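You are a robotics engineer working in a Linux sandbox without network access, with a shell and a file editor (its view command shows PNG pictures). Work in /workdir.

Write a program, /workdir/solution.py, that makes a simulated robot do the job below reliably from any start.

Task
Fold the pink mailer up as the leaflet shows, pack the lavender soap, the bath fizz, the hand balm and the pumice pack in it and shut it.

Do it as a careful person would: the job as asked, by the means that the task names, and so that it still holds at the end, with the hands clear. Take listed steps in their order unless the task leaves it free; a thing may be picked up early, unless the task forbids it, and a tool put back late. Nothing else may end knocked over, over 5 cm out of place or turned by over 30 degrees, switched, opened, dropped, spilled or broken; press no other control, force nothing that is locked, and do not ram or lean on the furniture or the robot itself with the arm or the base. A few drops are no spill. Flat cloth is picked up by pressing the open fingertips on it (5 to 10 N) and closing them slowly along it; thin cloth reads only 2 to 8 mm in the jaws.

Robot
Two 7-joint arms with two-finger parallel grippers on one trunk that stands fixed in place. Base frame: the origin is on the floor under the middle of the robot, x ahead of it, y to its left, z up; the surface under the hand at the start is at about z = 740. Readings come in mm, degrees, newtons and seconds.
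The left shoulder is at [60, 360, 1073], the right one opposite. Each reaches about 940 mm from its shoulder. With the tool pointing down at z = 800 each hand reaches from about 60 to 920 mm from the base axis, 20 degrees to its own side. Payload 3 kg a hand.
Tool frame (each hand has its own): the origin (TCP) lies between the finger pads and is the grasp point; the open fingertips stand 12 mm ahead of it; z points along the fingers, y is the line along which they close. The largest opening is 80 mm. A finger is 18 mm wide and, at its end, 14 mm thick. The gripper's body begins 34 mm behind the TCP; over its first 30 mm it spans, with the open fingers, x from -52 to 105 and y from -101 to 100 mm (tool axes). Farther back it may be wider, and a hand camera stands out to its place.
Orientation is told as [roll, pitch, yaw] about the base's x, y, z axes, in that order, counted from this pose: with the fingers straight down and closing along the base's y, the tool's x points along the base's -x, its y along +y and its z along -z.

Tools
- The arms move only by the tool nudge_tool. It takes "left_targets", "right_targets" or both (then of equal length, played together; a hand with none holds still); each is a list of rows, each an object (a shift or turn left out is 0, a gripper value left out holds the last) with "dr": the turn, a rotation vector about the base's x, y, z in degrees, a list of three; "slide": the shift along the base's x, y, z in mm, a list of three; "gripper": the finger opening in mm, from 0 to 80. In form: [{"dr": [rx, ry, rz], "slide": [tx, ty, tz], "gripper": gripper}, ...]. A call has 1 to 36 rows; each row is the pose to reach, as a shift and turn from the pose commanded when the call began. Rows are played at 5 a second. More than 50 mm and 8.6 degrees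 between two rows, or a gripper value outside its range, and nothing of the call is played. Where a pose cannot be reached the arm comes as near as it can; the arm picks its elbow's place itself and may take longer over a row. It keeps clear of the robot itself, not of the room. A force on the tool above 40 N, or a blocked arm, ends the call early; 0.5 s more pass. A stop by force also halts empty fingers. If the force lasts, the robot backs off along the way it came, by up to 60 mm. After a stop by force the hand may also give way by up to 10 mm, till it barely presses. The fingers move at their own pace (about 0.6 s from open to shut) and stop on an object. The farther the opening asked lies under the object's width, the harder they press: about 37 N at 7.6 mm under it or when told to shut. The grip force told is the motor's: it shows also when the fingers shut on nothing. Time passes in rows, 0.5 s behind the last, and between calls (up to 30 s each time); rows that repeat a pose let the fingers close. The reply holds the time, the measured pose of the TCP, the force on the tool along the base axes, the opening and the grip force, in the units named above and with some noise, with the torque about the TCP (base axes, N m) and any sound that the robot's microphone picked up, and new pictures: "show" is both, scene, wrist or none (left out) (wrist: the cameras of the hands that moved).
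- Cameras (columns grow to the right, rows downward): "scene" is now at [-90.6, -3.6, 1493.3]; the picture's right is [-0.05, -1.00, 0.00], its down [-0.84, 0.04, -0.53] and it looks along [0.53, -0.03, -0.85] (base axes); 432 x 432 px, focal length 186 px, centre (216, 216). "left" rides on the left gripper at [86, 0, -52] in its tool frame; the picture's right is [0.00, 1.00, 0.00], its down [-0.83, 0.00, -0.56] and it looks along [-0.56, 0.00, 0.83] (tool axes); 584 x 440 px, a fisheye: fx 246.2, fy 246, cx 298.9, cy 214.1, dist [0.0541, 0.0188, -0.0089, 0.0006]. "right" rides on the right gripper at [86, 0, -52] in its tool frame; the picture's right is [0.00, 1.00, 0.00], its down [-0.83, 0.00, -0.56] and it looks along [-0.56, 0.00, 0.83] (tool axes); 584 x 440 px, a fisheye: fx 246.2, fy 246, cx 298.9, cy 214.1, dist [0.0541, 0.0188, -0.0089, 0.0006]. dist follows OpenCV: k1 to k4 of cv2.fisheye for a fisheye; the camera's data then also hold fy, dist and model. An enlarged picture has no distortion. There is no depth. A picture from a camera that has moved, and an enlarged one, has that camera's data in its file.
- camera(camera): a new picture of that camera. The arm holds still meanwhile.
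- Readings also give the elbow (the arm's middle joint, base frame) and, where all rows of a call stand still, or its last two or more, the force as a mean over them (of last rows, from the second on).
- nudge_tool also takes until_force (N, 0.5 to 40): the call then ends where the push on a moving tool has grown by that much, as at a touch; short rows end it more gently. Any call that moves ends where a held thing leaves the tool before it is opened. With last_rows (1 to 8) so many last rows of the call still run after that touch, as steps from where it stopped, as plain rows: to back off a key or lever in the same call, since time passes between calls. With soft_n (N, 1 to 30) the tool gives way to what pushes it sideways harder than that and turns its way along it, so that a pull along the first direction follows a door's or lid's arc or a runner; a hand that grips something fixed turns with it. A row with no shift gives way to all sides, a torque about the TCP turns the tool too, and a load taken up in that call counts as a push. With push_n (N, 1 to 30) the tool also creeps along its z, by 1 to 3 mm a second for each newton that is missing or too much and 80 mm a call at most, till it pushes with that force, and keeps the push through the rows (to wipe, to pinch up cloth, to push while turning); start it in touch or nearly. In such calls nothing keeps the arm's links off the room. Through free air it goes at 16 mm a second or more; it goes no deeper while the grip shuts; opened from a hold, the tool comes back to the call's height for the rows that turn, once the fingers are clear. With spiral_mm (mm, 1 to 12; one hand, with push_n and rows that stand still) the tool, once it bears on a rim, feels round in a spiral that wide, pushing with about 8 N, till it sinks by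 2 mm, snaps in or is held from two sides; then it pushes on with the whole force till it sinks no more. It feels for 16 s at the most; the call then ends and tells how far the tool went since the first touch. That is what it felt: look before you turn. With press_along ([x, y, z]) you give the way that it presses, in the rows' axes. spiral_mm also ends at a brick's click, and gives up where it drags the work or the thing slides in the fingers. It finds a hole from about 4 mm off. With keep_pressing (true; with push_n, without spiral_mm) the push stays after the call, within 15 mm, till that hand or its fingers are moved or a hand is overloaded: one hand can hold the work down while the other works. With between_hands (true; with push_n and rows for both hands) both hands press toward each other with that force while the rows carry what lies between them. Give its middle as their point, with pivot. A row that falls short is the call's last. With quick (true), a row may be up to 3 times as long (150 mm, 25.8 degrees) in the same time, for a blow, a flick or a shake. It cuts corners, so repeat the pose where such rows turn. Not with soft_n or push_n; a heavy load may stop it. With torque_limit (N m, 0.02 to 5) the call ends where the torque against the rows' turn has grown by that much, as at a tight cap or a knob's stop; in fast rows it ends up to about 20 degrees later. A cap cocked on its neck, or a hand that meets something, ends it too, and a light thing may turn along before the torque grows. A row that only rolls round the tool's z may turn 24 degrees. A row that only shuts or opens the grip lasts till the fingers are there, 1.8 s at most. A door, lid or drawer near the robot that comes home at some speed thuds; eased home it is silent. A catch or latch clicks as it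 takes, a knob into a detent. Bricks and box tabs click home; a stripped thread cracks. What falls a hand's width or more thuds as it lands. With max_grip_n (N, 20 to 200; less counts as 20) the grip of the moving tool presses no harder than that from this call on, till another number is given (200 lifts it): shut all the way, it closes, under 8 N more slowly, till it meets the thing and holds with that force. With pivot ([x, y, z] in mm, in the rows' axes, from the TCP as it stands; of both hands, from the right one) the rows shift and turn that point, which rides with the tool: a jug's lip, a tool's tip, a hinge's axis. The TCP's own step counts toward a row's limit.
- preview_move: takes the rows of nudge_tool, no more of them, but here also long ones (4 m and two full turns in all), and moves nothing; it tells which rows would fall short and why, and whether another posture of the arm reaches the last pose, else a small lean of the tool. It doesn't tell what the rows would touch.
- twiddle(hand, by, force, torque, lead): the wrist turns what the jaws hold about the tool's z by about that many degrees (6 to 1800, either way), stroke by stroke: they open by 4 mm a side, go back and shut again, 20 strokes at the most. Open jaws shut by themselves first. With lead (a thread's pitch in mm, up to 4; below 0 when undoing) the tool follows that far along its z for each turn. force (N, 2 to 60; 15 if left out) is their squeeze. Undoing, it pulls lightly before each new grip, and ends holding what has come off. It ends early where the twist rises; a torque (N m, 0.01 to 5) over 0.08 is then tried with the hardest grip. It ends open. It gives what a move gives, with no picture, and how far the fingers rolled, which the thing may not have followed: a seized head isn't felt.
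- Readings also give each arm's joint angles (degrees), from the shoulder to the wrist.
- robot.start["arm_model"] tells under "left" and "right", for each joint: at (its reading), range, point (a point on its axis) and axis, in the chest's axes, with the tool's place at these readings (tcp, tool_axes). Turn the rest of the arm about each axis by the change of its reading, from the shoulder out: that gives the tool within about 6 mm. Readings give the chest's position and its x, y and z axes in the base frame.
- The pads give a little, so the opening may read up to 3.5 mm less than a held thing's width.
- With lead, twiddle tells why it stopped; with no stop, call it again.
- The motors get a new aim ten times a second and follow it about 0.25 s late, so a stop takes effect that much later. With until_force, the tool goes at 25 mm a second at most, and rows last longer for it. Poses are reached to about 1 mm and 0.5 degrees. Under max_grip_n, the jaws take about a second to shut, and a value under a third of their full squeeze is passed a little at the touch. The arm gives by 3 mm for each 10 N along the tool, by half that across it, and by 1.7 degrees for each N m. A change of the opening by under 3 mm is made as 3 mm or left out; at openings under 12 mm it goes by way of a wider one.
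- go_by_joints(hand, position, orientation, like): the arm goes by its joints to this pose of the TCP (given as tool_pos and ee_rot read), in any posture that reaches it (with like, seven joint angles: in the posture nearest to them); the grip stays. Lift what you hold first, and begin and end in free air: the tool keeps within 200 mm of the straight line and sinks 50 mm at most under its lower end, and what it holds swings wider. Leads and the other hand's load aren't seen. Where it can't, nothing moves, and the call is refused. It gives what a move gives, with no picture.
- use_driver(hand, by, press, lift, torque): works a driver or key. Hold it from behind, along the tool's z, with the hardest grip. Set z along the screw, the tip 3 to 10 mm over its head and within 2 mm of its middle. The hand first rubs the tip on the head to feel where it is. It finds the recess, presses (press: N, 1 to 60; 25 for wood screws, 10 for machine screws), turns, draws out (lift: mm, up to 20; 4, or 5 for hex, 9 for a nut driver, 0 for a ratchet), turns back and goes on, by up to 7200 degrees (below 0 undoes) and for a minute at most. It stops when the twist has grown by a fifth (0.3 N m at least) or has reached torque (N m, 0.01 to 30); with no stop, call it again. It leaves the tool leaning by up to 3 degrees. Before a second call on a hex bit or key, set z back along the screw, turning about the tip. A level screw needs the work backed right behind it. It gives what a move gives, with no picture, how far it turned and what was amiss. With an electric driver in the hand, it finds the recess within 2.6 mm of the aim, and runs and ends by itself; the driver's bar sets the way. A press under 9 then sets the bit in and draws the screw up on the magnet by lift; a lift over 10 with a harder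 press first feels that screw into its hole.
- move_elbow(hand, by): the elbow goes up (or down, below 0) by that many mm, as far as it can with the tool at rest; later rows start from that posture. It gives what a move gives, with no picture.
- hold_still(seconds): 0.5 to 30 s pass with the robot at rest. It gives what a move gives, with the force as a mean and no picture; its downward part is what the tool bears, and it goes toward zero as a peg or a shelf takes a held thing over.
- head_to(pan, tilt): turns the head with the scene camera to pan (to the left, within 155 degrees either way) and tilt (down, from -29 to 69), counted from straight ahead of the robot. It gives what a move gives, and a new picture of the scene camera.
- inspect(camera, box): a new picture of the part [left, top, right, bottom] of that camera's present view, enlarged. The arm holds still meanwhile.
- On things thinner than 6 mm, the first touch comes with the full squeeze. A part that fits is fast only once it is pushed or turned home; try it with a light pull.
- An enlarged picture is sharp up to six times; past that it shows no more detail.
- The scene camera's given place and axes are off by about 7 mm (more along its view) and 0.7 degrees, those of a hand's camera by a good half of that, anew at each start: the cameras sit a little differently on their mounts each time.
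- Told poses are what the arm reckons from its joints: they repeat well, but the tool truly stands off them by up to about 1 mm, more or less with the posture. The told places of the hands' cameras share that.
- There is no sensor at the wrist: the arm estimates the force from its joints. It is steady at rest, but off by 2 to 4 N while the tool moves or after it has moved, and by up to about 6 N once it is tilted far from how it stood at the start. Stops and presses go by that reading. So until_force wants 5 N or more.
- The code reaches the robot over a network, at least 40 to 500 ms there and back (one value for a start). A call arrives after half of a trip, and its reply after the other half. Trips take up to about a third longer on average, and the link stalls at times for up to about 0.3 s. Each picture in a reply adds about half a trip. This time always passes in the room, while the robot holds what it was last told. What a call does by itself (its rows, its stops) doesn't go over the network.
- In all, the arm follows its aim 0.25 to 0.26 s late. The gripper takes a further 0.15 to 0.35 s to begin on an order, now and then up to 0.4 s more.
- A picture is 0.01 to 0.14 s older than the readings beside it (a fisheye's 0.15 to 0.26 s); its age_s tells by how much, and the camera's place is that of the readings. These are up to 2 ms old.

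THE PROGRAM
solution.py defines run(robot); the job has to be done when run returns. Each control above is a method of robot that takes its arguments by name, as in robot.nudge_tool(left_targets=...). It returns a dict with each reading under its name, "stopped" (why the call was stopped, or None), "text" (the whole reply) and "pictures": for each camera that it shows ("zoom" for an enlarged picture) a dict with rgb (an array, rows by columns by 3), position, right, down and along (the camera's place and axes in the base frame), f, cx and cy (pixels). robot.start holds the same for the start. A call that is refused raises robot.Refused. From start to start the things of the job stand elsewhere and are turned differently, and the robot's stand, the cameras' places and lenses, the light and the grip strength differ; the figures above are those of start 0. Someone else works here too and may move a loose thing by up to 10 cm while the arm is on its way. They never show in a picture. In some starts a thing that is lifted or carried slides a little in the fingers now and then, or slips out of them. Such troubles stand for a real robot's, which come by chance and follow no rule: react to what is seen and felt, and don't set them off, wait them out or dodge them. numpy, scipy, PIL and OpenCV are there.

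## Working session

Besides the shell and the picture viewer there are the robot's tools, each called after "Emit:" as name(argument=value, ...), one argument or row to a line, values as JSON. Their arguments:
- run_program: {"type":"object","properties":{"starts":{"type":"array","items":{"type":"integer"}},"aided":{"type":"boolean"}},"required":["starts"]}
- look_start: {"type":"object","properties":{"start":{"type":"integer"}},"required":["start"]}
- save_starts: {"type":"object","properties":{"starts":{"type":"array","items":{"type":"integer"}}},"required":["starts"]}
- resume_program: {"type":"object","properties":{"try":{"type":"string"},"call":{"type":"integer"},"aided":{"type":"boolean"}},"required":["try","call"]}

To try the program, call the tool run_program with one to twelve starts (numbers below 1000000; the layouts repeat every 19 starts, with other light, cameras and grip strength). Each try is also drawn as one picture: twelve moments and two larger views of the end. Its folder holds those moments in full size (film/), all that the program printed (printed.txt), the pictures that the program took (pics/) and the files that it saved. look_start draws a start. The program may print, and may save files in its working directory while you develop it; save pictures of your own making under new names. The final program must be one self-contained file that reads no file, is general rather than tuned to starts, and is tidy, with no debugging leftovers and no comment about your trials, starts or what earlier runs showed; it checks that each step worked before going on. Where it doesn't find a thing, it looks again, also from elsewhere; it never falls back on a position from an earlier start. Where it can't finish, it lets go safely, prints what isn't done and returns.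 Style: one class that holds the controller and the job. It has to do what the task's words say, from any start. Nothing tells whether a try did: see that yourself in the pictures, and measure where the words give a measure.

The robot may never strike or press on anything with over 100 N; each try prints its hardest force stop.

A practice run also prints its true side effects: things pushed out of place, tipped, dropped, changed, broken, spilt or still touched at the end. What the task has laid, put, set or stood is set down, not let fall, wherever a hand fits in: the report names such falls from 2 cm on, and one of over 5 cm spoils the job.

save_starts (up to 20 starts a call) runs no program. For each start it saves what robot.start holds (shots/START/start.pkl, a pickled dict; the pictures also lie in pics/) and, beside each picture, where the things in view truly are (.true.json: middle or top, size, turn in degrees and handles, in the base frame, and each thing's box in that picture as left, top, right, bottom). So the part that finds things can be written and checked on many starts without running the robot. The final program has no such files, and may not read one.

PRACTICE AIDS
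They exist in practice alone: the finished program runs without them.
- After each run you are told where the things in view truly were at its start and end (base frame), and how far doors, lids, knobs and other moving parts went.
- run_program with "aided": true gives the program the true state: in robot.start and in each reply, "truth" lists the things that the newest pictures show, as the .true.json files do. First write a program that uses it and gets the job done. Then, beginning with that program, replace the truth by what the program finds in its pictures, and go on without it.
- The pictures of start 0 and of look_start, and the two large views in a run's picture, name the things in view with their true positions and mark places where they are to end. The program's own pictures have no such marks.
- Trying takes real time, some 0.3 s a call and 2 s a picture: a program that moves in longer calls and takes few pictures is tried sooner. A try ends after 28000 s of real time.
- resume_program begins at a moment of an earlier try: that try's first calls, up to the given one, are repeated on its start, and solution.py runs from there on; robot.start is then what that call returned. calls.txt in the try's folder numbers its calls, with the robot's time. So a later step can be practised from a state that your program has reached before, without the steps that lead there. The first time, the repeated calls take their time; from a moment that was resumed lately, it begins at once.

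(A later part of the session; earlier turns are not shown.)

```bash
cd /workdir; grep -n "== 3" -A100 runs/081_start72/log.txt | cut -c1-190 | grep -v "let_go\|home:\|tidied\|elbow\|prise_base\|get_under" | head -90; grep -n "== 7" -A130 runs/081_start72/log.txt | cut -c1-170 | grep -v "let_go\|home:\|tidied\|elbow" | sed -n 52,100p
```

```text
92:== 3 raise the front and back walls call 100 t=157
110-120 t216 pin_front:991 L[33 -22 34.4] F[-2 -3 1] w0.0 q[-4 32 28] box[-0 5 0 1] fr=133 ba=16 
111-121 t218 crease:984 L[35 -21 30.6] F[-1 1 3] w0.0 box[-0 8 0 2] fr=135 ba=16 TOUCH
112-122 t220 crease:987 L[34 -21 25.4] F[1 2 15] w0.0 box[-0 8 0 2] fr=139 ba=16 fe-=-8 fe+=-8 
113-123 t222 crease:987 L[35 -20 21.6] F[-2 5 33] w0.0 box[-0 8 0 2] fr=145 ba=16 fe-=-17 fe+=-17 
114-124 t224 pin_front:993 R[-10 60 99.3] F[-0 -1 -0] w80.0 q[15 18 30] box[1 10 0 3] fr=140 fe-=-9 ba=17 fe+=-9 
116-126 t229 raise_back:1011 R[32 249 35.0] F[0 0 -1] w0.0 box[0 8 0 3] fr=140 fe-=-9 ba=20 fe+=-9 
117-127 t233 raise_back:1012 R[32 91 184.6] F[1 3 -1] w0.0 box[1 8 1 2] fr=140 fe-=-9 li=9 ba=75 fe+=-9 
118-128 t237 raise_back:1014 R[32 64 45.4] F[-0 3 1] w0.0 box[1 8 0 2] fr=140 ba=97 fe-=-9 fe+=-9 
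119-129 t239 raise_back:1015 R[33 29 37.3] F[-1 12 4] w0.0 box[2 5 1 3] fr=141 ba=133 li=-12 fe-=-10 
120-130 t241 crease:984 R[33 27 35.9] F[0 7 5] w0.0 box[2 4 0 3] fr=139 ba=135 li=-15 fe-=-9 TOUCH
121-131 t243 crease:987 R[34 24 32.5] F[-3 4 21] w0.0 box[2 4 0 3] fr=139 ba=140 li=-23 fe-=-8 be-=-6 be+=-6 
122-132 t244 crease:987 R[34 23 31.6] F[-0 1 21] w0.0 box[2 4 0 3] fr=139 ba=141 li=-25 fe-=-8 be-=-9 be+=-9 
123-134 t253 raise_back:1018 R[31 224 114.0] F[0 -1 -0] w0.0 box[2 6 0 4] fr=138 fe-=-7 ba=81 li=-11 fe+=-7 
124-135 t256 raise_walls:1026 L[20 -115 95.1] F[-0 -0 -3] w0.0 box[-5 26 0 5] fr=82 li=-11 fe-=-5 fe+=-5 ba=80 
126-# f08 raise_walls:1029 ok=1 seen 0.82 n497 cpu0.6 at[449 32 174] err[0.9 0.0 0.4] fr=82/82(0.7) ba=80/80(0.8) li=-10/-11(0.2)
127-== 4 turn the mailer round call 139 t=260
128-140 t264 turn_round:1048 L[5 -440 259.4] F[-1 1 -1] w0.0 box[-1 0 0 0] li=-11 ba=80 
129-141 t269 take_front:1035 R[-72 -58 25.0] F[-1 -0 2] w34.0 box[-1 0 0 0] fe+=-5 fr=82 ba=80 li=-11 fe-=-5 
130-142 t270 take_front:1037 R[-72 -58 25.3] F[-0 -0 2] w2.8 box[-0 -3 0 -0] fe+=-5 fr=82 ba=80 li=-11 fe-=-5 
131-143 t275 turn_round:1051 R[-21 101 25.5] F[-1 1 5] w2.8 box[22 25 0 -96] fe+=-5 fr=90 ba=77 li=-11 fe-=-5 
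133-# f09 turn_round:1056 ok=1 seen 0.56 n435 cpu0.2 at[470 5 270] err[1.4 -0.2 -0.0] fr=90/90(0.6) ba=76/77(0.0) li=-9/-11(0.2)
134-== 5 fold in the first front ear call 147 t=276
135-148 t281 fold_front_ear:1080 L[175 -81 20.6] F[1 1 0] w79.6 box[1 -1 1 -0] fe+=-5 fe-=-5 fr=90 ba=77 
136-149 t285 push_ear:1072 L[106 -31 20.4] F[3 1 -0] w79.2 box[1 -2 0 -0] fe-=166 fe+=-5 fr=90 
137-150 t288 fold_front_ear:1083 L[196 -26 98.4] F[1 1 -3] w79.6 box[1 -1 1 -0] fe+=-5 fr=90 fe-=87 ba=76 
138-# f10 check_ear:1062 ok=1 seen 0.60 n373 cpu0.4 at[469 5 270] err[1.1 -0.1 -0.0] fr=90/90(0.7) ba=74/76(0.0) li=-7/?(0.1) fe-=85/87(0.4)
139-== 6 fold in the first back ear call 153 t=288
140-154 t295 fold_back_ear:1100 L[128 35 23.8] F[0 1 -2] w79.6 box[-0 -1 1 -0] fe+=-5 fr=90 fe-=87 
141-155 t298 fold_back_ear:1101 L[92 -3 24.8] F[2 2 -2] w40.0 box[-1 -1 0 -0] fe-=124 be-=113 fe+=-5 fr=90 
142-156 t302 fold_back_ear:1102 L[196 9 118.9] F[-1 0 -3] w40.0 box[-0 -1 1 -0] fe+=-5 fr=90 ba=81 
143-157 t304 fold_back_ear:1103 L[195 43 24.2] F[0 -0 -1] w80.0 box[-0 -1 1 -0] fe+=-5 fr=90 be-=57 
144-158 t307 push_ear:1072 L[118 33 24.5] F[2 -2 -2] w79.6 box[-1 -0 0 1] fe+=-5 be-=154 fe-=87 fr=90 
145-160 t314 fold_back_ear:1106 L[196 10 98.0] F[-1 -1 -2] w80.0 box[-0 -1 1 -0] fe+=-5 fr=90 
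146-# f11 check_ear:1062 ok=1 seen 0.62 n352 cpu0.5 at[469 5 270] err[1.1 -0.2 0.0] fr=90/90(0.7) ba=74/?(0.4) li=-10/?(0.2) fe-=87/?(0.4) be-=88/88(0.7)
147-== 7 fold up the first side call 163 t=314
148-164 t318 free_front:1040 R[-72 -52 24.1] F[-0 -1 1] w35.6 box[0 -1 0 0] fe+=-5 fr=82 
149-165 t319 free_front:1042 R[-67 -53 113.2] F[1 -1 -1] w35.6 q[-39 35 74] box[0 -1 0 0] fe+=-5 fr=82 fe-=87 
150-# f12 steady_lid:1119 ok=1 seen 0.70 n401 cpu0.3 at[469 5 270] err[1.1 0.1 -0.0] fr=82/82(0.8) ba=73/?(0.6) li=-10/?(0.1) fe-=86/87(0.5) be-=88/88(0.5)
151-169 t325 take_lid:1112 R[-69 105 131.8] F[-2 -0 1] w55.6 q[-52 82 74] box[-0 -1 0 -0] li=-11 fe-=87 
152-170 t327 take_lid:1113 R[-69 105 132.1] F[-1 -0 2] w2.8 q[-52 82 74] box[-1 -1 1 -0] li=-10 fe-=87 
153-171 t330 steady_lid:1122 R[-69 57 143.4] F[-0 -3 8] w2.8 q[-59 74 72] box[-1 1 1 -0] li=-6 fe-=87 
154-# f13 steady_lid:1125 ok=1 seen 0.80 n366 cpu0.3 at[471 5 270] err[1.0 -0.2 -0.1] fr=82/?(0.9) ba=91/?(0.4) li=-4/-6(0.2) fe-=86/87(0.7) be-=88/88(0.6)
155-175 t336 lift_side:1142 R[-107 54 159.0] F[1 -1 -1] w2.8 q[-71 88 73] L[248 -11 42.8] F[-0 1 -2] w0.0 box[-5 -3 38 -0] li=-5 ba=91 ou+=3 fe+=-5 
156-176 t337 lift_side:1143 L[205 -10 42.3] F[1 1 -4] w0.0 box[-7 -2 37 -0] li=-5 fe-=87 ba=91 
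157-177 t338 lift_side:1144 R[-68 55 143.4] F[-3 -0 11] w2.8 q[-58 72 72] L[187 -11 56.0] F[2 0 -3] w0.0 box[0 -3 1 -0] in-=9 to-=10 ou-=33 li=-6 fe-=87 
158-178 t342 lift_side:1146 L[121 -11 90.2] F[3 -0 -1] w50.0 box[-0 -3 1 -0] in-=13 to-=20 li=-5 
159-179 t344 lift_side:1148 L[78 -10 45.4] F[-0 -0 0] w50.4 box[-0 -3 0 -0] in-=30 to-=83 li=-6 fr=82 
160-180 t345 first_side:1206 R[-68 44 143.7] F[-0 -0 9] w2.8 box[-0 -3 0 -0] in-=29 to-=84 fr=83 
161-181 t348 latch_side:1174 L[86 -10 21.0] F[1 -1 -0] w27.2 box[-1 -2 1 -0] in-=67 fr=84 NOTE stopped in row 5 (left hand): the held thing left the tool; the commanded pose is now the measu
162-    q [-11 33 38 135 -50 26 69] [-58 69 69 139 -45 12 -56]
163-182 t349 latch_side:1174 R[-70 45 143.6] F[3 -1 3] w2.8 box[-2 -1 1 -0] in-=67 fr=84 
164-183 t350 latch_side:1174 L[87 -10 22.2] F[0 -1 -1] w27.2 box[-2 -1 1 -0] in-=68 fr=84 
165-184 t353 latch_side:1175 L[94 -10 17.8] F[-5 2 -1] w9.2 box[-2 -1 1 -0] in-=111 to-=69 fr=83 
166-185 t356 latch_side:1181 L[94 -9 16.9] F[2 -5 28] w9.2 box[-2 -0 0 -0] in-=110 to-=70 fr=83 
167-186 t359 latch_side:1182 L[93 -9 17.6] F[-2 1 -0] w16.8 box[-3 -0 1 -0] in-=104 to-=70 fr=83 
168-187 t360 latch_side:1183 L[93 -9 17.2] F[-1 -2 20] w16.8 box[-3 -0 0 -0] in-=104 to-=71 fr=83 
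169-188 t362 latch_side:1187 L[94 -10 18.1] F[-4 3 -0] w9.2 box[-2 -0 1 -0] in-=111 to-=69 fr=83 
170-189 t365 latch_side:1181 L[94 -9 17.0] F[3 -3 33] w9.2 box[-2 0 0 -0] in-=110 to-=70 fr=83 
171-190 t368 latch_side:1182 L[93 -9 17.3] F[-4 1 1] w16.8 box[-3 1 1 -0] in-=105 to-=70 fr=83 
172-191 t369 latch_side:1183 L[93 -9 17.2] F[-1 -3 21] w16.8 box[-3 1 0 -0] in-=104 to-=71 fr=83 
173-192 t372 latch_side:1187 L[94 -10 17.9] F[-4 2 0] w9.2 box[-2 0 1 -0] in-=111 to-=69 fr=83 
174-193 t374 latch_side:1180 L[94 -9 18.2] F[-4 1 2] w10.4 box[-1 0 1 -0] in-=108 to-=70 fr=83 
175-194 t377 latch_side:1181 L[94 -9 16.9] F[2 -4 30] w10.4 box[-2 1 0 -0] in-=108 to-=70 fr=82 
176-195 t380 latch_side:1182 L[93 -9 17.9] F[-2 1 -0] w15.6 box[-3 1 1 -0] in-=105 to-=70 fr=82 
177-196 t381 latch_side:1183 L[93 -8 17.2] F[-3 -0 19] w16.0 box[-3 1 0 0] in-=104 to-=71 fr=82 
178-197 t384 latch_side:1187 L[94 -10 17.6] F[-4 1 -2] w9.2 box[-2 1 1 -0] in-=111 to-=69 fr=82 
179-198 t386 latch_side:1181 L[94 -9 17.2] F[1 -4 28] w9.2 box[-2 1 0 -0] in-=110 to-=70 fr=82 
180-199 t389 latch_side:1182 L[93 -9 17.6] F[-2 0 -2] w16.4 box[-3 1 1 -0] in-=105 to-=70 fr=82 
181-200 t391 latch_side:1183 L[93 -9 17.1] F[-2 -3 19] w16.4 box[-3 1 0 -0] in-=104 to-=71 fr=82 
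182-201 t392 latch_side:1187 L[94 -10 17.6] F[-2 -0 -2] w9.2 box[-2 1 1 -0] in-=111 to-=69 fr=82 NOTE stopped in row 3 (left hand): the force on the tool passed its limit at 40 N (the readin
183-    q [-9 32 35 136 -49 24 68] [-58 69 69 139 -45 11 -56]
184-202 t394 latch_side:1187 R[-72 46 143.2] F[2 -1 2] w2.8 box[-2 1 1 -0] in-=111 to-=69 fr=82 
185-203 t395 latch_side:1187 L[94 -10 18.0] F[-4 1 -1] w9.2 box[-2 1 1 -0] in-=111 to-=69 fr=82 
186-204 t398 latch_side:1180 L[94 -10 17.6] F[-4 -1 0] w9.2 box[-2 1 1 0] in-=111 to-=69 fr=82 
187-205 t400 latch_side:1181 L[94 -9 17.1] F[2 -5 29] w10.8 box[-2 1 0 0] in-=108 to-=70 li=3 fr=82 
188-206 t403 latch_side:1182 L[93 -9 17.5] F[-1 -1 -2] w16.0 box[-3 1 1 0] in-=104 to-=70 fr=82 
189-207 t405 latch_side:1183 L[93 -9 17.2] F[-1 -3 19] w16.0 box[-3 2 0 0] in-=104 to-=71 li=3 fr=82 
190-208 t407 latch_side:1187 L[94 -10 18.1] F[-4 1 -2] w9.2 box[-2 1 1 -0] in-=111 to-=69 fr=82 
191-209 t410 latch_side:1181 L[94 -9 17.2] F[2 -5 31] w9.2 box[-2 1 0 0] in-=110 to-=70 li=3 fr=82 
192-210 t413 latch_side:1182 L[93 -9 17.4] F[-1 -0 -2] w16.4 box[-3 1 1 0] in-=105 to-=70 fr=82 
198-216 t423 free_lid:1131 R[-128 54 186.9] F[1 -0 -1] w56.4 q[-71 72 79] box[-4 0 0 -0] in-=66 to-=50 fe-=86 ou-=52 li=-3 fr=82 
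200-218 t428 free_lid:1133 R[-190 -51 194.6] F[1 -0 1] w56.4 q[-45 -40 73] box[-3 0 0 -0] in-=66 to-=50 fe-=86 ou-=52 li=-3 fr=82 ba=83 
204-# f14 check_side:1196 ok=1 seen 0.81 n568 cpu1.7 at[474 1 270] err[2.0 0.2 -0.2] li=-2/?(0.4)
205-!! FAILED fold up the first side RuntimeError('the side has sprung open')
208-# f15 insist:1327 ok=1 seen 0.81 n568 cpu0.4 at[474 1 270] err[1.8 0.1 -0.1] fr=81/?(0.9) ba=83/?(0.2) li=-2/?(0.4) ou-=52/52(0.7) to-=43/50(0.7) in-=71/66(0.7)
209-230 t449 take_lid:1112 R[-72 72 142.8] F[-0 0 -0] w56.4 box[0 -2 0 -0] li=-3 ba=83 fe+=-5 fr=82 
210-231 t451 take_lid:1113 R[-72 72 143.1] F[0 -0 0] w2.8 box[0 -1 0 -0] ba=82 fe+=-5 fr=82 
211-232 t454 steady_lid:1122 R[-72 59 144.5] F[-0 -1 10] w2.8 box[0 1 1 0] li=-4 ba=90 fe+=-5 fr=82 
212-# f16 steady_lid:1125 ok=1 seen 0.75 n424 cpu0.3 at[477 0 270] err[2.1 -0.7 0.1] fr=81/82(0.9) ba=90/90(0.0) li=-3/-4(0.1) ou-=51/?(0.5) to-=45/?(0.6) in-=69/?(0.6)
213-236 t459 raise_side:1162 L[124 -10 59.6] F[-1 0 -2] w80.0 box[0 -3 1 0] to-=50 in-=66 ou-=52 fe-=86 li=-4 
214-237 t462 raise_side:1163 L[80 -10 45.8] F[1 -0 -2] w49.2 box[0 -3 1 -0] in-=67 to-=53 ou-=86 li=-4 fr=82 
215-238 t463 first_side:1206 R[-72 45 144.6] F[0 1 6] w2.8 box[0 -2 1 -0] in-=67 to-=53 ou-=85 li=4 fr=82 
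216-239 t465 latch_side:1174 L[87 -10 21.9] F[-3 1 -1] w25.6 box[-2 -1 1 -0] to-=71 li=4 fr=82 
217-240 t468 latch_side:1175 L[95 -10 17.7] F[-3 2 -2] w9.2 box[-1 -1 1 -0] in-=110 to-=70 li=3 fr=82 
218-241 t471 latch_side:1181 L[95 -9 16.7] F[3 -7 24] w9.6 box[-1 -1 0 -0] in-=103 to-=77 li=3 fr=82 
219-242 t473 latch_side:1182 L[95 -9 16.8] F[-2 0 -2] w16.4 box[-0 -0 1 -0] in-=102 to-=78 li=3 fr=82 
220-243 t475 latch_side:1183 L[94 -9 16.1] F[-0 -2 14] w16.4 box[-0 -0 0 -0] in-=96 to-=83 li=3 fr=82 NOTE heard: click
221-244 t477 latch_side:1187 L[95 -10 17.5] F[-2 1 -3] w9.6 box[-0 -0 1 -0] in-=95 to-=86 li=3 fr=88 
222-245 t480 latch_side:1181 L[95 -10 15.3] F[4 -8 24] w9.6 box[-0 -0 0 -0] in-=93 li=3 fr=88 
223-246 t482 latch_side:1182 L[95 -10 15.4] F[-1 -0 -2] w16.4 box[-0 -0 0 -0] li=3 fr=88 
224-247 t484 latch_side:1183 L[94 -10 15.3] F[-0 -3 13] w16.4 box[-0 0 0 -0] li=3 fr=88 
225-248 t487 latch_side:1188 L[99 -24 109.8] F[0 -2 -2] w30.4 box[-1 0 1 -0] li=3 
226-249 t488 free_lid:1128 R[-72 53 144.6] F[1 -2 -0] w2.8 box[-0 0 1 0]  
227-250 t489 free_lid:1129 R[-72 53 144.6] F[0 -2 -2] w56.0 box[0 1 0 0]  
228-251 t491 free_lid:1131 R[-127 53 186.3] F[1 -1 -0] w56.0 box[1 1 0 0] fr=88 
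229-252 t493 free_lid:1133 R[-190 -52 194.2] F[0 1 0] w56.0 box[0 1 0 0] fr=88 ba=91 
232-# f17 check_side:1196 ok=1 seen 0.86 n519 cpu0.2 at[479 1 270] err[1.2 -0.2 -0.1] li=-0/?(0.4)
233-== 8 fold in the second front ear call 257 t=499
234-258 t506 take_front:1035 L[-69 -52 27.1] F[1 -0 -1] w34.4 box[0 -1 0 0] fr=88 ba=91 fe+=-5 
235-259 t508 take_front:1037 L[-69 -52 27.1] F[1 -0 -2] w2.8 box[0 -0 2 0] fr=88 ba=91 li=-3 fe+=-5 
236-# f18 steady_front:1069 ok=1 seen 0.52 n418 cpu0.2 at[481 0 270] err[1.8 -0.4 -0.2] li=0/-3(0.3)
237-263 t512 fold_front_ear:1080 R[178 -81 21.4] F[-0 -0 1] w80.0 box[-1 -2 2 0] fe+=-5 fr=88 
238-264 t517 push_ear:1072 R[107 -31 21.9] F[1 1 0] w80.0 box[-0 -2 1 -0] fe+=162 fr=88 
239-265 t520 fold_front_ear:1083 R[197 -25 99.4] F[-0 -1 -1] w80.0 box[-1 -2 2 0] fr=88 ba=91 
240-# f19 check_ear:1062 ok=1 seen 0.55 n332 cpu0.4 at[479 0 270] err[0.9 -0.5 -0.1] li=-0/?(0.1) fe+=83/?(0.5)
241-== 9 fold in the second back ear call 268 t=520
242-269 t526 fold_back_ear:1100 R[130 22 25.6] F[0 -1 -1] w80.0 box[-0 -1 2 0] fe+=84 fr=88 
243-270 t529 fold_back_ear:1101 R[93 -2 25.5] F[4 -0 1] w40.4 box[-2 -0 2 1] fe+=112 be+=106 fr=89 
244-271 t533 fold_back_ear:1102 R[197 10 119.1] F[-1 -1 -1] w40.0 box[-0 -1 2 0] fr=89 ba=91 
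245-272 t536 fold_back_ear:1103 R[197 23 25.6] F[-1 0 1] w80.0 box[-0 -1 2 0] fr=89 be+=53 
246-273 t538 push_ear:1072 R[120 24 25.2] F[2 -1 -1] w79.6 box[-1 0 1 1] be+=146 fe+=84 fr=88 
247-275 t545 fold_back_ear:1106 R[197 10 99.4] F[0 0 -1] w80.0 box[-0 -1 1 0] fr=88 ba=90 
248-# f20 check_ear:1062 ok=1 seen 0.58 n313 cpu0.4 at[480 0 270] err[1.4 -0.6 -0.1] ba=89/90(0.7) li=-2/?(0.1) fe+=81/?(0.4) be+=85/?(0.4)
249-== 10 fold up the second side call 278 t=545
250-279 t550 lift_side:1142 L[-79 -54 41.4] F[0 1 -2] w2.8 R[250 -11 43.7] F[-0 0 1] w0.0 box[-4 -2 37 -0] fr=88 ba=90 
251-280 t552 lift_side:1143 R[206 -10 43.5] F[1 1 -0] w0.0 box[-5 -2 37 -0] fr=88 ba=90 
252-281 t553 lift_side:1144 L[-71 -53 27.5] F[-3 2 -1] w2.8 R[188 -9 56.5] F[3 0 -0] w0.0 box[-2 -1 1 0] in+=9 to+=10 fr=88 ou+=31 fe+=84 
253-282 t556 lift_side:1146 R[121 -9 92.8] F[2 0 3] w50.0 box[-1 -1 1 0] in+=12 to+=16 fr=88 
254-283 t558 lift_side:1148 R[79 -10 46.2] F[0 0 3] w50.0 box[-1 -1 1 0] to+=99 in+=12 fr=88 
```

```bash
cd /workdir; for d in runs/081_start*; do echo "--- $d"; grep "get_under_front:978\|pin_front\|crease:\|raise_walls:102[69]" $d/log.txt | tail -10 | sed 's/w0.0 //; s/q\[[^]]*\]//; s/fe[+-]=[-0-9]* //g; s/be[+-]=[-0-9]* //g' | cut -c1-150 | sed -n '1,6p;9,10p'; done
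```

```text
--- runs/081_start57
 94 t151 pin_front:991 L[34 -22 35.1] F[-1 2 7]  box[2 7 0 2] fr=130 ba=16 
 95 t153 crease:984 L[34 -21 26.4] F[-0 4 17] box[2 7 0 2] fr=138 ba=16 
 96 t154 crease:987 L[34 -20 22.9] F[-3 6 29] box[2 7 0 2] fr=143 ba=16 
 97 t155 crease:987 L[34 -20 21.7] F[-3 6 29] box[2 7 0 2] fr=145 ba=16 
 98 t157 pin_front:993 R[-10 59 99.2] F[2 1 -1] w79.4  box[2 6 0 2] fr=147 ba=16 
104 t174 crease:984 R[35 27 36.0] F[1 8 5] box[4 3 0 2] fr=144 ba=134 li=-12 TOUCH
109 t188 raise_walls:1026 L[18 -115 93.0] F[-0 3 1] box[-2 21 1 3] fr=88 li=-10 ba=79 
# f07 raise_walls:1029 ok=1 seen 0.83 n513 cpu0.7 at[525 42 175] err[-0.3 -0.4 -0.0] fr=88/88(0.7) ba=78/?(0.8) li=-9/-10(0.3)
--- runs/081_start59
 94 t140 pin_front:991 L[33 -22 34.9] F[-5 -4 5]  box[2 6 0 2] fr=131 ba=16 
 95 t143 crease:984 L[34 -21 28.9] F[-2 -5 4] box[2 9 0 3] fr=133 ba=16 TOUCH
 96 t144 crease:987 L[34 -20 23.6] F[-5 -3 16] box[2 9 0 3] fr=138 ba=16 
 97 t146 crease:987 L[35 -20 20.3] F[-5 -1 31] box[2 9 0 3] fr=143 ba=16 
 98 t148 pin_front:993 R[-10 59 99.8] F[-1 -0 1] w79.9  box[2 9 0 3] fr=146 ba=16 
104 t163 crease:984 R[35 27 35.8] F[-2 8 8] box[4 6 0 3] fr=143 ba=136 li=-15 TOUCH
109 t176 raise_walls:1026 L[18 -116 94.4] F[-1 -3 0] box[-4 25 1 7] fr=88 li=-11 ba=80 
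# f07 raise_walls:1029 ok=1 seen 0.81 n464 cpu0.5 at[448 36 172] err[0.3 1.0 -0.2] fr=89/88(0.7) ba=80/80(0.8) li=-9/-11(0.3)
--- runs/081_start63
145 t246 pin_front:991 L[33 -23 34.1] F[-1 -6 2]  box[1 1 0 1] fr=135 ba=14 
146 t248 crease:984 L[35 -21 32.5] F[-0 -1 2] box[2 3 0 2] fr=136 ba=15 TOUCH
147 t250 crease:987 L[35 -21 27.3] F[-1 0 13] box[2 3 0 2] fr=140 ba=15 
148 t251 crease:987 L[35 -20 22.7] F[-4 3 30] box[2 3 0 2] fr=146 ba=15 
149 t253 pin_front:993 R[-10 60 99.6] F[-0 -0 -1] w79.9  box[2 3 0 2] fr=147 ba=15 
155 t268 crease:984 R[34 26 36.3] F[0 7 6] box[4 0 0 2] ba=132 fr=145 li=-12 TOUCH
160 t283 raise_walls:1026 L[18 -116 93.6] F[0 -1 -3] box[-2 17 0 3] fr=89 li=-10 ba=78 
# f11 raise_walls:1029 ok=1 seen 0.83 n502 cpu0.6 at[485 12 177] err[0.0 -0.5 0.3] fr=87/89(0.6) ba=77/78(0.8) li=-9/-10(0.2)
--- runs/081_start65
 94 t146 pin_front:991 R[33 -22 34.9] F[-2 1 7]  box[2 5 0 1] fr=133 ba=16 
 95 t149 crease:984 R[35 -21 30.0] F[2 2 9] box[3 6 0 2] fr=135 ba=16 TOUCH
 96 t150 crease:987 R[34 -20 24.7] F[0 3 21] box[3 6 0 2] fr=140 ba=16 
 97 t151 crease:987 R[35 -20 21.9] F[-3 5 28] box[3 6 0 2] fr=143 ba=16 
 98 t153 pin_front:993 L[-10 60 99.9] F[-0 0 -0] w80.0  box[3 6 0 2] fr=146 ba=16 
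104 t168 crease:984 L[34 26 35.5] F[-0 6 8] box[4 3 0 2] fr=144 ba=135 li=-14 TOUCH
109 t182 raise_walls:1026 R[20 -116 94.0] F[0 1 2] box[-1 21 1 5] fr=88 li=-10 ba=79 
# f07 raise_walls:1029 ok=1 seen 0.74 n508 cpu0.6 at[454 -38 4] err[-0.9 -0.0 -0.2] fr=85/88(0.4) ba=79/79(0.8) li=-9/-10(0.2)
--- runs/081_start66
 94 t147 pin_front:991 L[33 -22 35.2] F[-2 -3 5]  box[0 6 0 1] fr=131 ba=15 
 95 t149 crease:984 L[34 -21 26.3] F[-2 -1 17] box[0 6 0 1] fr=140 ba=15 
 96 t150 crease:987 L[34 -20 22.7] F[-3 2 30] box[0 6 0 1] fr=145 ba=15 
 97 t151 crease:987 L[34 -20 21.7] F[-2 2 28] box[0 6 0 1] fr=146 ba=15 
 98 t153 pin_front:993 R[-11 60 99.8] F[-2 -1 -1] w79.6  box[0 6 0 1] fr=148 ba=16 
104 t168 crease:984 R[33 26 36.6] F[-2 5 4] box[2 3 0 1] fr=144 ba=133 li=-12 TOUCH
109 t182 raise_walls:1026 L[19 -116 93.8] F[-1 -0 -1] box[-4 19 0 4] fr=88 li=-10 ba=78 
# f07 raise_walls:1029 ok=1 seen 0.83 n460 cpu0.5 at[455 38 -183] err[0.8 -1.0 0.1] fr=88/88(0.7) ba=78/78(0.8) li=-8/-10(0.2)
--- runs/081_start67
 87 t150 pin_front:991 L[35 -22 34.7] F[3 -2 7]  box[0 6 0 1] fr=132 ba=15 
 88 t152 crease:984 L[35 -21 26.3] F[1 0 17] box[0 6 0 1] fr=140 ba=15 
 89 t154 crease:987 L[35 -20 22.9] F[-1 4 32] box[0 6 0 1] fr=145 ba=15 
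 90 t154 crease:987 L[35 -20 22.2] F[-1 5 30] box[0 6 0 1] fr=146 ba=15 
 91 t156 pin_front:993 R[-11 60 100.2] F[-0 -1 0] w80.0  box[1 6 0 1] fr=148 ba=16 
 97 t171 crease:984 R[33 27 36.8] F[1 4 8] box[2 3 0 1] ba=133 fr=145 li=-11 TOUCH
102 t185 raise_walls:1026 L[20 -116 94.1] F[1 -1 1]  box[-4 19 1 4] fr=88 li=-9 ba=78 
# f07 raise_walls:1029 ok=1 seen 0.81 n418 cpu0.5 at[422 50 -181] err[0.9 0.4 -0.1] fr=89/88(0.7) ba=78/78(0.8) li=-8/-9(0.2)
--- runs/081_start68
 86 t155 pin_front:991 R[33 -23 34.3] F[1 -2 4]  box[3 3 0 2] fr=134 ba=14 
 87 t157 crease:984 R[33 -21 31.3] F[1 -1 5] box[3 5 0 2] fr=136 ba=15 TOUCH
 88 t159 crease:987 R[34 -21 25.3] F[1 1 17] box[3 5 0 2] fr=140 ba=15 
 89 t160 crease:987 R[34 -20 21.9] F[-1 4 32] box[3 5 0 2] fr=145 ba=15 
 90 t163 pin_front:993 L[-10 60 99.7] F[-1 0 -0] w79.9  box[3 5 0 2] fr=148 ba=16 
 96 t179 crease:984 L[36 26 35.7] F[1 3 5] box[5 2 0 2] fr=145 ba=134 li=-14 TOUCH
101 t194 raise_walls:1026 R[19 -116 93.6] F[1 -1 -1] box[-1 20 0 3] fr=89 li=-12 ba=80 
# f07 raise_walls:1029 ok=1 seen 0.75 n473 cpu0.8 at[457 -37 2] err[0.3 1.0 -0.1] fr=86/89(0.6) ba=80/80(0.8) li=-11/-12(0.2)
--- runs/081_start71
 85 t137 pin_front:991 R[33 -22 34.8] F[0 -2 6]  box[2 7 0 3] fr=129 ba=16 
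 86 t139 crease:984 R[34 -22 25.1] F[-0 0 14] box[2 7 0 3] fr=137 ba=16 
 87 t141 crease:987 R[34 -20 21.0] F[-3 5 35] box[2 7 0 3] fr=144 ba=16 
 88 t142 crease:987 R[34 -20 20.2] F[-2 5 32] box[2 7 0 3] fr=145 ba=16 
 89 t143 pin_front:993 L[-10 61 99.7] F[-2 -2 -2] w79.9  box[2 7 0 3] fr=147 ba=16 
 95 t158 crease:984 L[34 27 36.9] F[-2 5 4] box[3 3 0 3] fr=144 ba=134 li=-11 TOUCH
100 t172 raise_walls:1026 R[19 -116 93.8] F[1 2 -1] box[-3 23 1 6] fr=88 li=-10 ba=79 
# f07 raise_walls:1029 ok=1 seen 0.76 n498 cpu0.5 at[463 -46 9] err[-0.0 0.2 0.0] fr=88/88(0.7) ba=79/79(0.8) li=-9/-10(0.2)
--- runs/081_start72
120 t216 pin_front:991 L[33 -22 34.4] F[-2 -3 1]  box[-0 5 0 1] fr=133 ba=16 
121 t218 crease:984 L[35 -21 30.6] F[-1 1 3] box[-0 8 0 2] fr=135 ba=16 TOUCH
122 t220 crease:987 L[34 -21 25.4] F[1 2 15] box[-0 8 0 2] fr=139 ba=16 
123 t222 crease:987 L[35 -20 21.6] F[-2 5 33] box[-0 8 0 2] fr=145 ba=16 
124 t224 pin_front:993 R[-10 60 99.3] F[-0 -1 -0] w80.0  box[1 10 0 3] fr=140 ba=17 
130 t241 crease:984 R[33 27 35.9] F[0 7 5] box[2 4 0 3] fr=139 ba=135 li=-15 TOUCH
135 t256 raise_walls:1026 L[20 -115 95.1] F[-0 -0 -3] box[-5 26 0 5] fr=82 li=-11 ba=80 
# f08 raise_walls:1029 ok=1 seen 0.82 n497 cpu0.6 at[449 32 174] err[0.9 0.0 0.4] fr=82/82(0.7) ba=80/80(0.8) li=-10/-11(0.2)
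--- runs/081_start73
 85 t134 pin_front:991 L[33 -22 34.9] F[-1 -1 3]  box[-0 6 0 2] fr=132 ba=15 
 86 t136 crease:984 L[34 -21 26.1] F[-1 3 13] box[-0 6 0 2] fr=140 ba=15 
 87 t138 crease:987 L[34 -20 22.3] F[-3 7 31] box[-0 6 0 2] fr=146 ba=15 
 88 t139 crease:987 L[34 -20 21.5] F[-2 6 30] box[-0 6 0 2] fr=148 ba=15 
 89 t140 pin_front:993 R[-10 60 99.6] F[1 0 1] w79.8  box[-0 6 0 2] fr=149 ba=16 
 95 t155 crease:984 R[33 27 36.1] F[1 8 5] box[1 3 0 2] fr=146 ba=134 li=-13 TOUCH
100 t169 raise_walls:1026 L[19 -116 93.6] F[-3 -0 -3] box[-5 18 0 4] fr=90 li=-12 ba=80 
# f07 raise_walls:1029 ok=1 seen 0.83 n424 cpu0.5 at[432 42 -184] err[1.1 1.0 -0.2] fr=89/90(0.6) ba=79/80(0.8) li=-10/-12(0.3)
--- runs/081_start74
 95 t153 pin_front:991 R[34 -23 35.0] F[3 -2 6]  box[2 6 0 2] fr=131 ba=16 
 96 t155 crease:984 R[34 -21 26.8] F[-0 1 15] box[2 6 0 2] fr=139 ba=16 
 97 t156 crease:987 R[34 -19 22.8] F[-1 2 31] box[2 6 0 2] fr=145 ba=16 
 98 t157 crease:987 R[35 -18 22.2] F[-1 3 29] box[2 6 0 2] fr=147 ba=16 
 99 t159 pin_front:993 L[-12 61 99.7] F[-1 -1 -1] w80.0  box[2 5 0 2] fr=148 ba=16 
105 t175 crease:984 L[33 27 36.4] F[-2 7 5] box[3 2 0 2] fr=144 ba=133 li=-12 TOUCH
110 t190 raise_walls:1026 R[20 -115 94.1] F[3 1 0] box[-2 21 1 3] fr=88 li=-11 ba=79 
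# f07 raise_walls:1029 ok=1 seen 0.74 n525 cpu0.6 at[489 -38 2] err[-0.3 0.8 0.2] fr=84/88(0.5) ba=79/79(0.6) li=-10/-11(0.1)
--- runs/081_start75
 95 t150 pin_front:991 R[33 -22 35.3] F[-2 -4 5]  box[2 6 0 2] fr=130 ba=15 
 96 t153 crease:984 R[34 -22 28.6] F[1 -2 5] box[2 9 0 3] fr=134 ba=15 TOUCH
 97 t154 crease:987 R[34 -21 23.1] F[-2 -2 18] box[2 9 0 3] fr=139 ba=15 
 98 t155 crease:987 R[34 -20 20.5] F[-1 -0 29] box[2 9 0 3] fr=143 ba=15 
 99 t157 pin_front:993 L[-10 60 99.1] F[1 -0 0] w80.0  box[2 8 0 3] fr=145 ba=15 
105 t172 crease:984 L[34 27 36.2] F[-0 3 6] box[3 6 0 3] fr=142 ba=136 li=-14 TOUCH
110 t186 raise_walls:1026 R[19 -116 93.7] F[1 -1 -0]  box[-3 25 1 5] fr=88 li=-11 ba=81 
# f07 raise_walls:1029 ok=1 seen 0.68 n466 cpu0.7 at[424 -40 3] err[0.1 0.8 0.3] fr=83/88(0.4) ba=81/81(0.8) li=-11/-11(0.2)
```

```bash
cd /workdir && ls && cat mk.sh && wc -l src/*.py && cat src/a_head.py
```

```text
__pycache__
dev
exp.sh
mk.sh
pics
runs
shots
solution.py
src
start0
survey.py
# sh mk.sh [final]
cat src/a_head.py src/b_move.py src/c_see.py src/d_job.py > solution.py
[ "$1" = final ] || cat src/z_dev.py >> solution.py
  288 src/a_head.py
  179 src/b_move.py
  285 src/c_see.py
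  608 src/d_job.py
   95 src/z_dev.py
 1455 total
"""Folds the pink mailer, packs the four gifts into it and shuts it.

Lengths are in mm, angles in degrees. The mailer's frame has its origin on the table under the
middle of the base, X along the front wall and Y toward the lid. Most steps are written for one
side and mirrored in X for the other.
"""
import itertools
import re
from functools import partial

import cv2
import numpy as np
from scipy.ndimage import maximum_filter1d
from scipy.spatial.transform import Rotation

TABLE = 740.0
HALF = 1.4  # half the card's thickness
SIDE = {'left': 1, 'right': -1}
SHOULDER = np.array([60, 360])
X_AXIS, Y_AXIS, UP = np.eye(3)
DOWN = np.diag([-1.0, 1.0, -1.0])
MIRROR_X, MIRROR_Y = np.diag([-1.0, 1, 1, 1]), np.diag([1.0, -1, 1, 1])

# name: length, width, hue and least strength of its colour against the table's
GIFTS = {'lavender soap': (70, 44, 76, .36), 'bath fizz': (62, 40, 168, .3),
         'hand balm': (72, 30, -87, .28), 'pumice pack': (60, 36, -155, .2)}
GIFT_HEIGHT = 18
# name: X of its place in the box, and its layer
SLOTS = {'lavender soap': (-34, 0), 'bath fizz': (34, 0), 'hand balm': (-34, 1), 'pumice pack': (34, 1)}

# x, y (to the hand's own side), height and inward turn of the places to look from; the first is home.
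LOOKOUTS = [(430, 330, 280, 0), (430, 330, 260, 90), (500, 470, 260, 0), (400, 200, 300, 0)]
HOME_POSTURE = [5, -25, 0, 148, 0, 57, 5]
ELBOW_OUT = [0, 20, 40, 138, 45, 18, -95]  # keeps the holding wrist clear of the working one

# A camera's error: shift (mm) and turn (mrad) in its own axes, and how far pink bleeds over an edge (px).
MOUNT_DOUBT = {'scene': (6, 6, 11, 10, 10, 10, .5), 'left': (4, 4, 6, 6, 6, 6, .5), 'right': (4, 4, 6, 6, 6, 6, .5)}
WOBBLE = {'scene': (0, 0, 0, .1, .1, 0, .1), 'left': (.4, .4, .4, 2, 2, 2, .15), 'right': (.4, .4, .4, 2, 2, 2, .15)}


def sin(a):
    return np.sin(np.radians(a))


def cos(a):
    return np.cos(np.radians(a))


def wrap(a):
    return (a + 180) % 360 - 180


def unit(v):
    v = np.asarray(v, float)
    return v / (np.linalg.norm(v, axis=-1, keepdims=True) + 1e-12)


def turn(axis, angle):
    return Rotation.from_rotvec(unit(axis) * angle, degrees=True).as_matrix()


def frame(position=(0, 0, 0), axes=np.eye(3)):
    M = np.eye(4)
    M[:3, 3], M[:3, :3] = position, axes
    return M


def about(point, axis, angle):
    R = turn(axis, angle)
    return frame(point - R @ np.asarray(point, float), R)


def on_table(x, y, yaw):
    return frame((x, y, TABLE), turn(UP, yaw))


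def moved(M, points):
    return np.asarray(points, float) @ M[:3, :3].T + M[:3, 3]


def upright(x, y, height, yaw=0, lean=0):
    """The tool pointing down, its fingertips this high over the table; it may lean away from its camera."""
    return frame((x, y, TABLE + height), turn(UP, yaw) @ turn(Y_AXIS, lean) @ DOWN) @ frame((0, 0, -12))


def elbow_room(x, y, yaw):
    """The lean that spares the arm folding up too tightly here, and the wrist's distance from the shoulder with it."""
    out, way = np.array([x, y]) - SHOULDER * (1, np.sign(y)), np.array([cos(yaw), sin(yaw)])
    lean = np.copysign(np.clip((350 - np.linalg.norm(out)) / 3, 0, 25), out @ way)
    return lean, np.linalg.norm(out + 219 * sin(lean) * way)


def pointing(target, way=-UP, camera=-Y_AXIS, spot=(0, 0, 12)):
    """The tool with a spot of its own at the target, its fingers along the way, its camera to that side."""
    z = unit(way)
    x = unit(camera - z * (z @ camera))
    axes = np.c_[x, np.cross(z, x), z]
    return frame(target - axes @ spot, axes)


def leaning(x, y, z, tilt, facing=1, spot=(-7.5, 0, 11.5)):
    """The fingers' edge at a point, set to push along Y (or against it), the hand leaning back from it."""
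    return pointing((x, y, z), (0, facing * sin(tilt), -cos(tilt)), -facing * Y_AXIS, spot)


def on_front(height, angle=90, x=-70):
    """The fingers astride the front wall, which stands at this angle."""
    return about((0, -51.6, HALF), X_AXIS, 90 - angle) @ pointing((x, -51.6, height), camera=-X_AXIS)


def on_lid(back, lid, out=0, down=0):
    """The fingers astride the lid's corner between tuck and wing, or this far out from it."""
    way = np.array([cos(37), -sin(37), 0])
    return (frame(-down * UP) @ about((0, 51.6, HALF), X_AXIS, back) @ about((0, 109.4, HALF), X_AXIS, lid)
            @ pointing((-72, 195, HALF) - out * way, way, np.cross(way, UP)))


def on_wing(x, y, z=124):
    """The fingers reaching in from the mailer's end, to either side of the upright lid."""
    return pointing((x, y, z), (-cos(20), 0, -sin(20)), -UP)


def one_finger(x, y, z, tilt=0):
    """The inner finger of the wide open hand at a point."""
    return pointing((x, y, z), (0, sin(tilt), -cos(tilt)), spot=(0, 47, 12))


def ear_sweep(wall, height, tilt, stations):
    """One finger pushing the ear of the front (-1) or back (1) wall through these angles, at these radii."""
    poses = []
    for angle, radius in stations:
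        normal = np.array([-sin(angle), cos(angle)])
        x, y = radius * np.array([cos(angle), sin(angle)]) - HALF * normal - np.clip(4 * normal, -1, 1) * (7, 9)
        poses.append(one_finger(94.9 + x, wall * (51.6 - y), height, tilt))
    return poses


def at_side(x, z, tilt=0, gap=0, thick=14):
    """The inner finger's tip, or its outer face, at a point of the side flap, and the opening to go with it."""
    return pointing((x, -10, z), (-sin(tilt), 0, -cos(tilt)), spot=(0, gap / 2 + thick, 12)), gap


def blend(start, end, hand, count):
    """Poses from start to end, with the wrist turning the way that keeps it within its range."""
    ends, middle = [], -85 * SIDE[hand]
    for M in (start, end):
        axis = np.cross(-UP, M[:3, 2])
        lean = unit(axis) * np.arctan2(np.linalg.norm(axis), -M[2, 2])
        level = Rotation.from_rotvec(-lean).as_matrix() @ M[:3, :3] @ DOWN
        ends.append([*M[:3, 3], *lean, middle + wrap(np.degrees(np.arctan2(level[1, 0], level[0, 0])) - middle)])
    return [frame(v[:3], Rotation.from_rotvec(v[3:6]).as_matrix() @ turn(UP, v[6]) @ DOWN)
            for v in np.linspace(*ends, count + 1)[1:]]


def difference(start, end):
    """The shift and the turn (a rotation vector) from one pose to another."""
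    return end[:3, 3] - start[:3, 3], Rotation.from_matrix(end[:3, :3] @ start[:3, :3].T).as_rotvec(degrees=True)


def rows_needed(start, end, hand, step):
    poses = [start] + blend(start, end, hand, 8)
    shift, angle = np.max([np.linalg.norm(difference(a, b), axis=1) for a, b in zip(poses, poses[1:])], 0)
    return int(np.ceil(max(8 * shift / step, angle, 1) - 1e-6))


def need(condition, trouble):
    if not condition:
        raise RuntimeError(trouble)


def blank():
    """The flat card. name: (parent, outline, kinds of its edges); the first edge is the panel's hinge.

    An edge is a fold (f), a cut (c), a cut with a notch or tab in its middle (n), or never seen (-).
    """
    half = {
        'outer': ('base', [(98.3, 53.7), (98.3, -53.7), (156.3, -53.7), (156.3, 53.7)], 'fcfc'),
        'top': ('outer*', [(156.3, 51), (156.3, -51), (163, -51), (163, 51)], 'f-f-'),
        'inner': ('top*', [(163, 49.3), (163, -49.3), (220.7, -46.7), (220.7, 46.7)], 'fcnc'),
        'front ear': ('front', [(94.9, -55.5), (94.9, -108.4), (118.5, -106.1), (143.5, -91.8), (143.5, -55.5)],
                      'fcccc'),
        'back ear': ('back', [(94.9, 108.9), (94.9, 55.5), (143.5, 55.5), (143.5, 91.8), (118.5, 106.5)], 'fcccc'),
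        'wing': ('lid', [(86.9, 204.3), (86.9, 113), (104, 117), (112, 123), (125, 137), (137, 155.5), (137, 186.9)],
                 'fcccccc')}
    panels = {
        'base': (None, [(98.3, 51.6), (-98.3, 51.6), (-98.3, -51.6), (98.3, -51.6)], '----'),
        'front': ('base', [(95.5, -51.6), (-95.5, -51.6), (-95.5, -109.9), (95.5, -109.9)], 'ffnf'),
        'back': ('base', [(-95.5, 51.6), (95.5, 51.6), (95.5, 109.4), (-95.5, 109.4)], 'ff-f'),
        'lid': ('back', [(-88, 109.4), (88, 109.4), (88, 209.1), (-88, 209.1)], 'ffff'),
        'tuck': ('lid', [(-83.7, 209.1), (83.7, 209.1), (83.7, 241), (80.7, 251.6), (72.7, 259.6), (62, 262.6),
                         (-62, 262.6), (-72.7, 259.6), (-80.7, 251.6), (-83.7, 241)], 'fccccccccc')}
    for name, (parent, outline, kinds) in half.items():
        panels[name + '+'] = parent.replace('*', '+'), outline, kinds
        outline = [(-x, y) for x, y in outline[1::-1] + outline[:1:-1]]
        panels[name + '-'] = parent.replace('*', '-'), outline, kinds[0] + kinds[:0:-1]
    return {name: (parent, np.c_[outline, np.full(len(outline), HALF)], kinds)
            for name, (parent, outline, kinds) in panels.items()}


PANELS = blank()
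NAMES = list(PANELS)


def edge_samples(step=7):
    """Points along the card's edges: panel number, place, direction of the edge, whether it is cut."""
    rows = []
    for k, (_, outline, kinds) in enumerate(PANELS.values()):
        for a, b, kind in zip(outline, np.roll(outline, -1, 0), kinds):
            length = np.linalg.norm(b - a)
            count = max(int(length / step), 1)
            rows += [(k, a + (b - a) * t, unit(b - a), kind != 'f') for t in (np.arange(count) + .5) / count
                     if kind != '-' and not (kind == 'n' and abs(t - .5) * length < 15)]
    return [np.array(column) for column in zip(*rows)]


EDGE_PANEL, EDGE_POINT, EDGE_WAY, EDGE_CUT = edge_samples()


def carried_by(name):
    """Numbers of the panels that turn with this panel's hinge."""
    return [NAMES.index(name)] + [k for child in NAMES if PANELS[child][0] == name for k in carried_by(child)]


def unfold(place, folds):
    """Each panel's move from the flat card to the base frame."""
    frames = {}
    for name, (parent, outline, _) in PANELS.items():
        frames[name] = frames[parent] if parent else on_table(*place)
        if folds.get(name):
            frames[name] = frames[name] @ about(outline[0], outline[1] - outline[0], folds[name])
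    return np.array(list(frames.values()))


def first_hit(frames, eye, points):
    """How far beyond each point the ray from the eye first meets the card."""
    nearest = np.full(len(points), np.inf)
    for M, (_, outline, _) in zip(frames, PANELS.values()):
        start, ray = (eye - M[:3, 3]) @ M[:3, :3], unit(points - eye) @ M[:3, :3]
        reach = (HALF - start[2]) / (ray[:, 2] + 1e-9)
        spot = start[:2] + reach[:, None] * ray[:, :2]
        normals = (np.roll(outline, -1, 0) - outline)[:, 1::-1] * [1, -1]
        inside = (spot @ normals.T <= (normals * outline[:, :2]).sum(1)).all(1) & (reach > 0)
        nearest = np.where(inside, np.minimum(nearest, reach), nearest)
    return nearest - np.linalg.norm(points - eye, axis=1)


def project(view, points):
    """Pixels of base-frame points; view['error'] is the camera's shift (mm) and turn (mrad) on its mount."""
    p = (points - view['position']) @ view['axes'].T - view['error'][:3]
    x, y, z = np.moveaxis(p + np.cross(view['error'][3:6] / 1000, p), -1, 0)
    if view.get('model') == 'fisheye':
        radius = np.hypot(x, y) + 1e-9
        angle = np.minimum(np.arctan2(radius, z), 1.6)
        scale = angle * np.polyval([*view['dist'][::-1], 1], angle ** 2) / radius
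    else:
        scale = 1 / np.maximum(z, 1)
    return np.stack([view['cx'] + view['f'] * x * scale, view['cy'] + view.get('fy', view['f']) * y * scale], -1) - .5


def eye_of(view):
    return view['position'] + view['error'][:3] @ view['axes']


def sample(image, pixels, outside=0):
    shape, pixels = pixels.shape[:-1], pixels.astype(np.float32).reshape(len(pixels), -1, 2)
    values = cv2.remap(image, pixels, None, cv2.INTER_LINEAR, borderValue=(outside,) * 4)
    return values.reshape(shape + image.shape[2:])


def plane(xs, ys, z=TABLE):
    return np.stack([*np.meshgrid(xs, ys, indexing='ij'), np.full((len(xs), len(ys)), z)], -1)


def chroma(rgb):
    logs = np.log(rgb.astype(np.float32) + 6)
    return np.stack([logs[..., 0] - logs[..., 1], logs[..., 2] - logs[..., 1], logs[..., 1]], -1)


def rays_of(view, pixels):
    """The inverse of project: the direction that each pixel looks in."""
    xy = (pixels + .5 - (view['cx'], view['cy'])) / (view['f'], view.get('fy', view['f']))
    radius = np.linalg.norm(xy, axis=1, keepdims=True)
    angle = np.arctan(radius)
    if view.get('model') == 'fisheye':
        angles = np.linspace(0, 1.6, 161)
        angle = np.interp(radius, angles * np.polyval([*view['dist'][::-1], 1], angles ** 2), angles)
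    rays = np.c_[unit(xy) * np.sin(angle), np.cos(angle)]
    return (rays - np.cross(view['error'][3:6] / 1000, rays)) @ view['axes']
```

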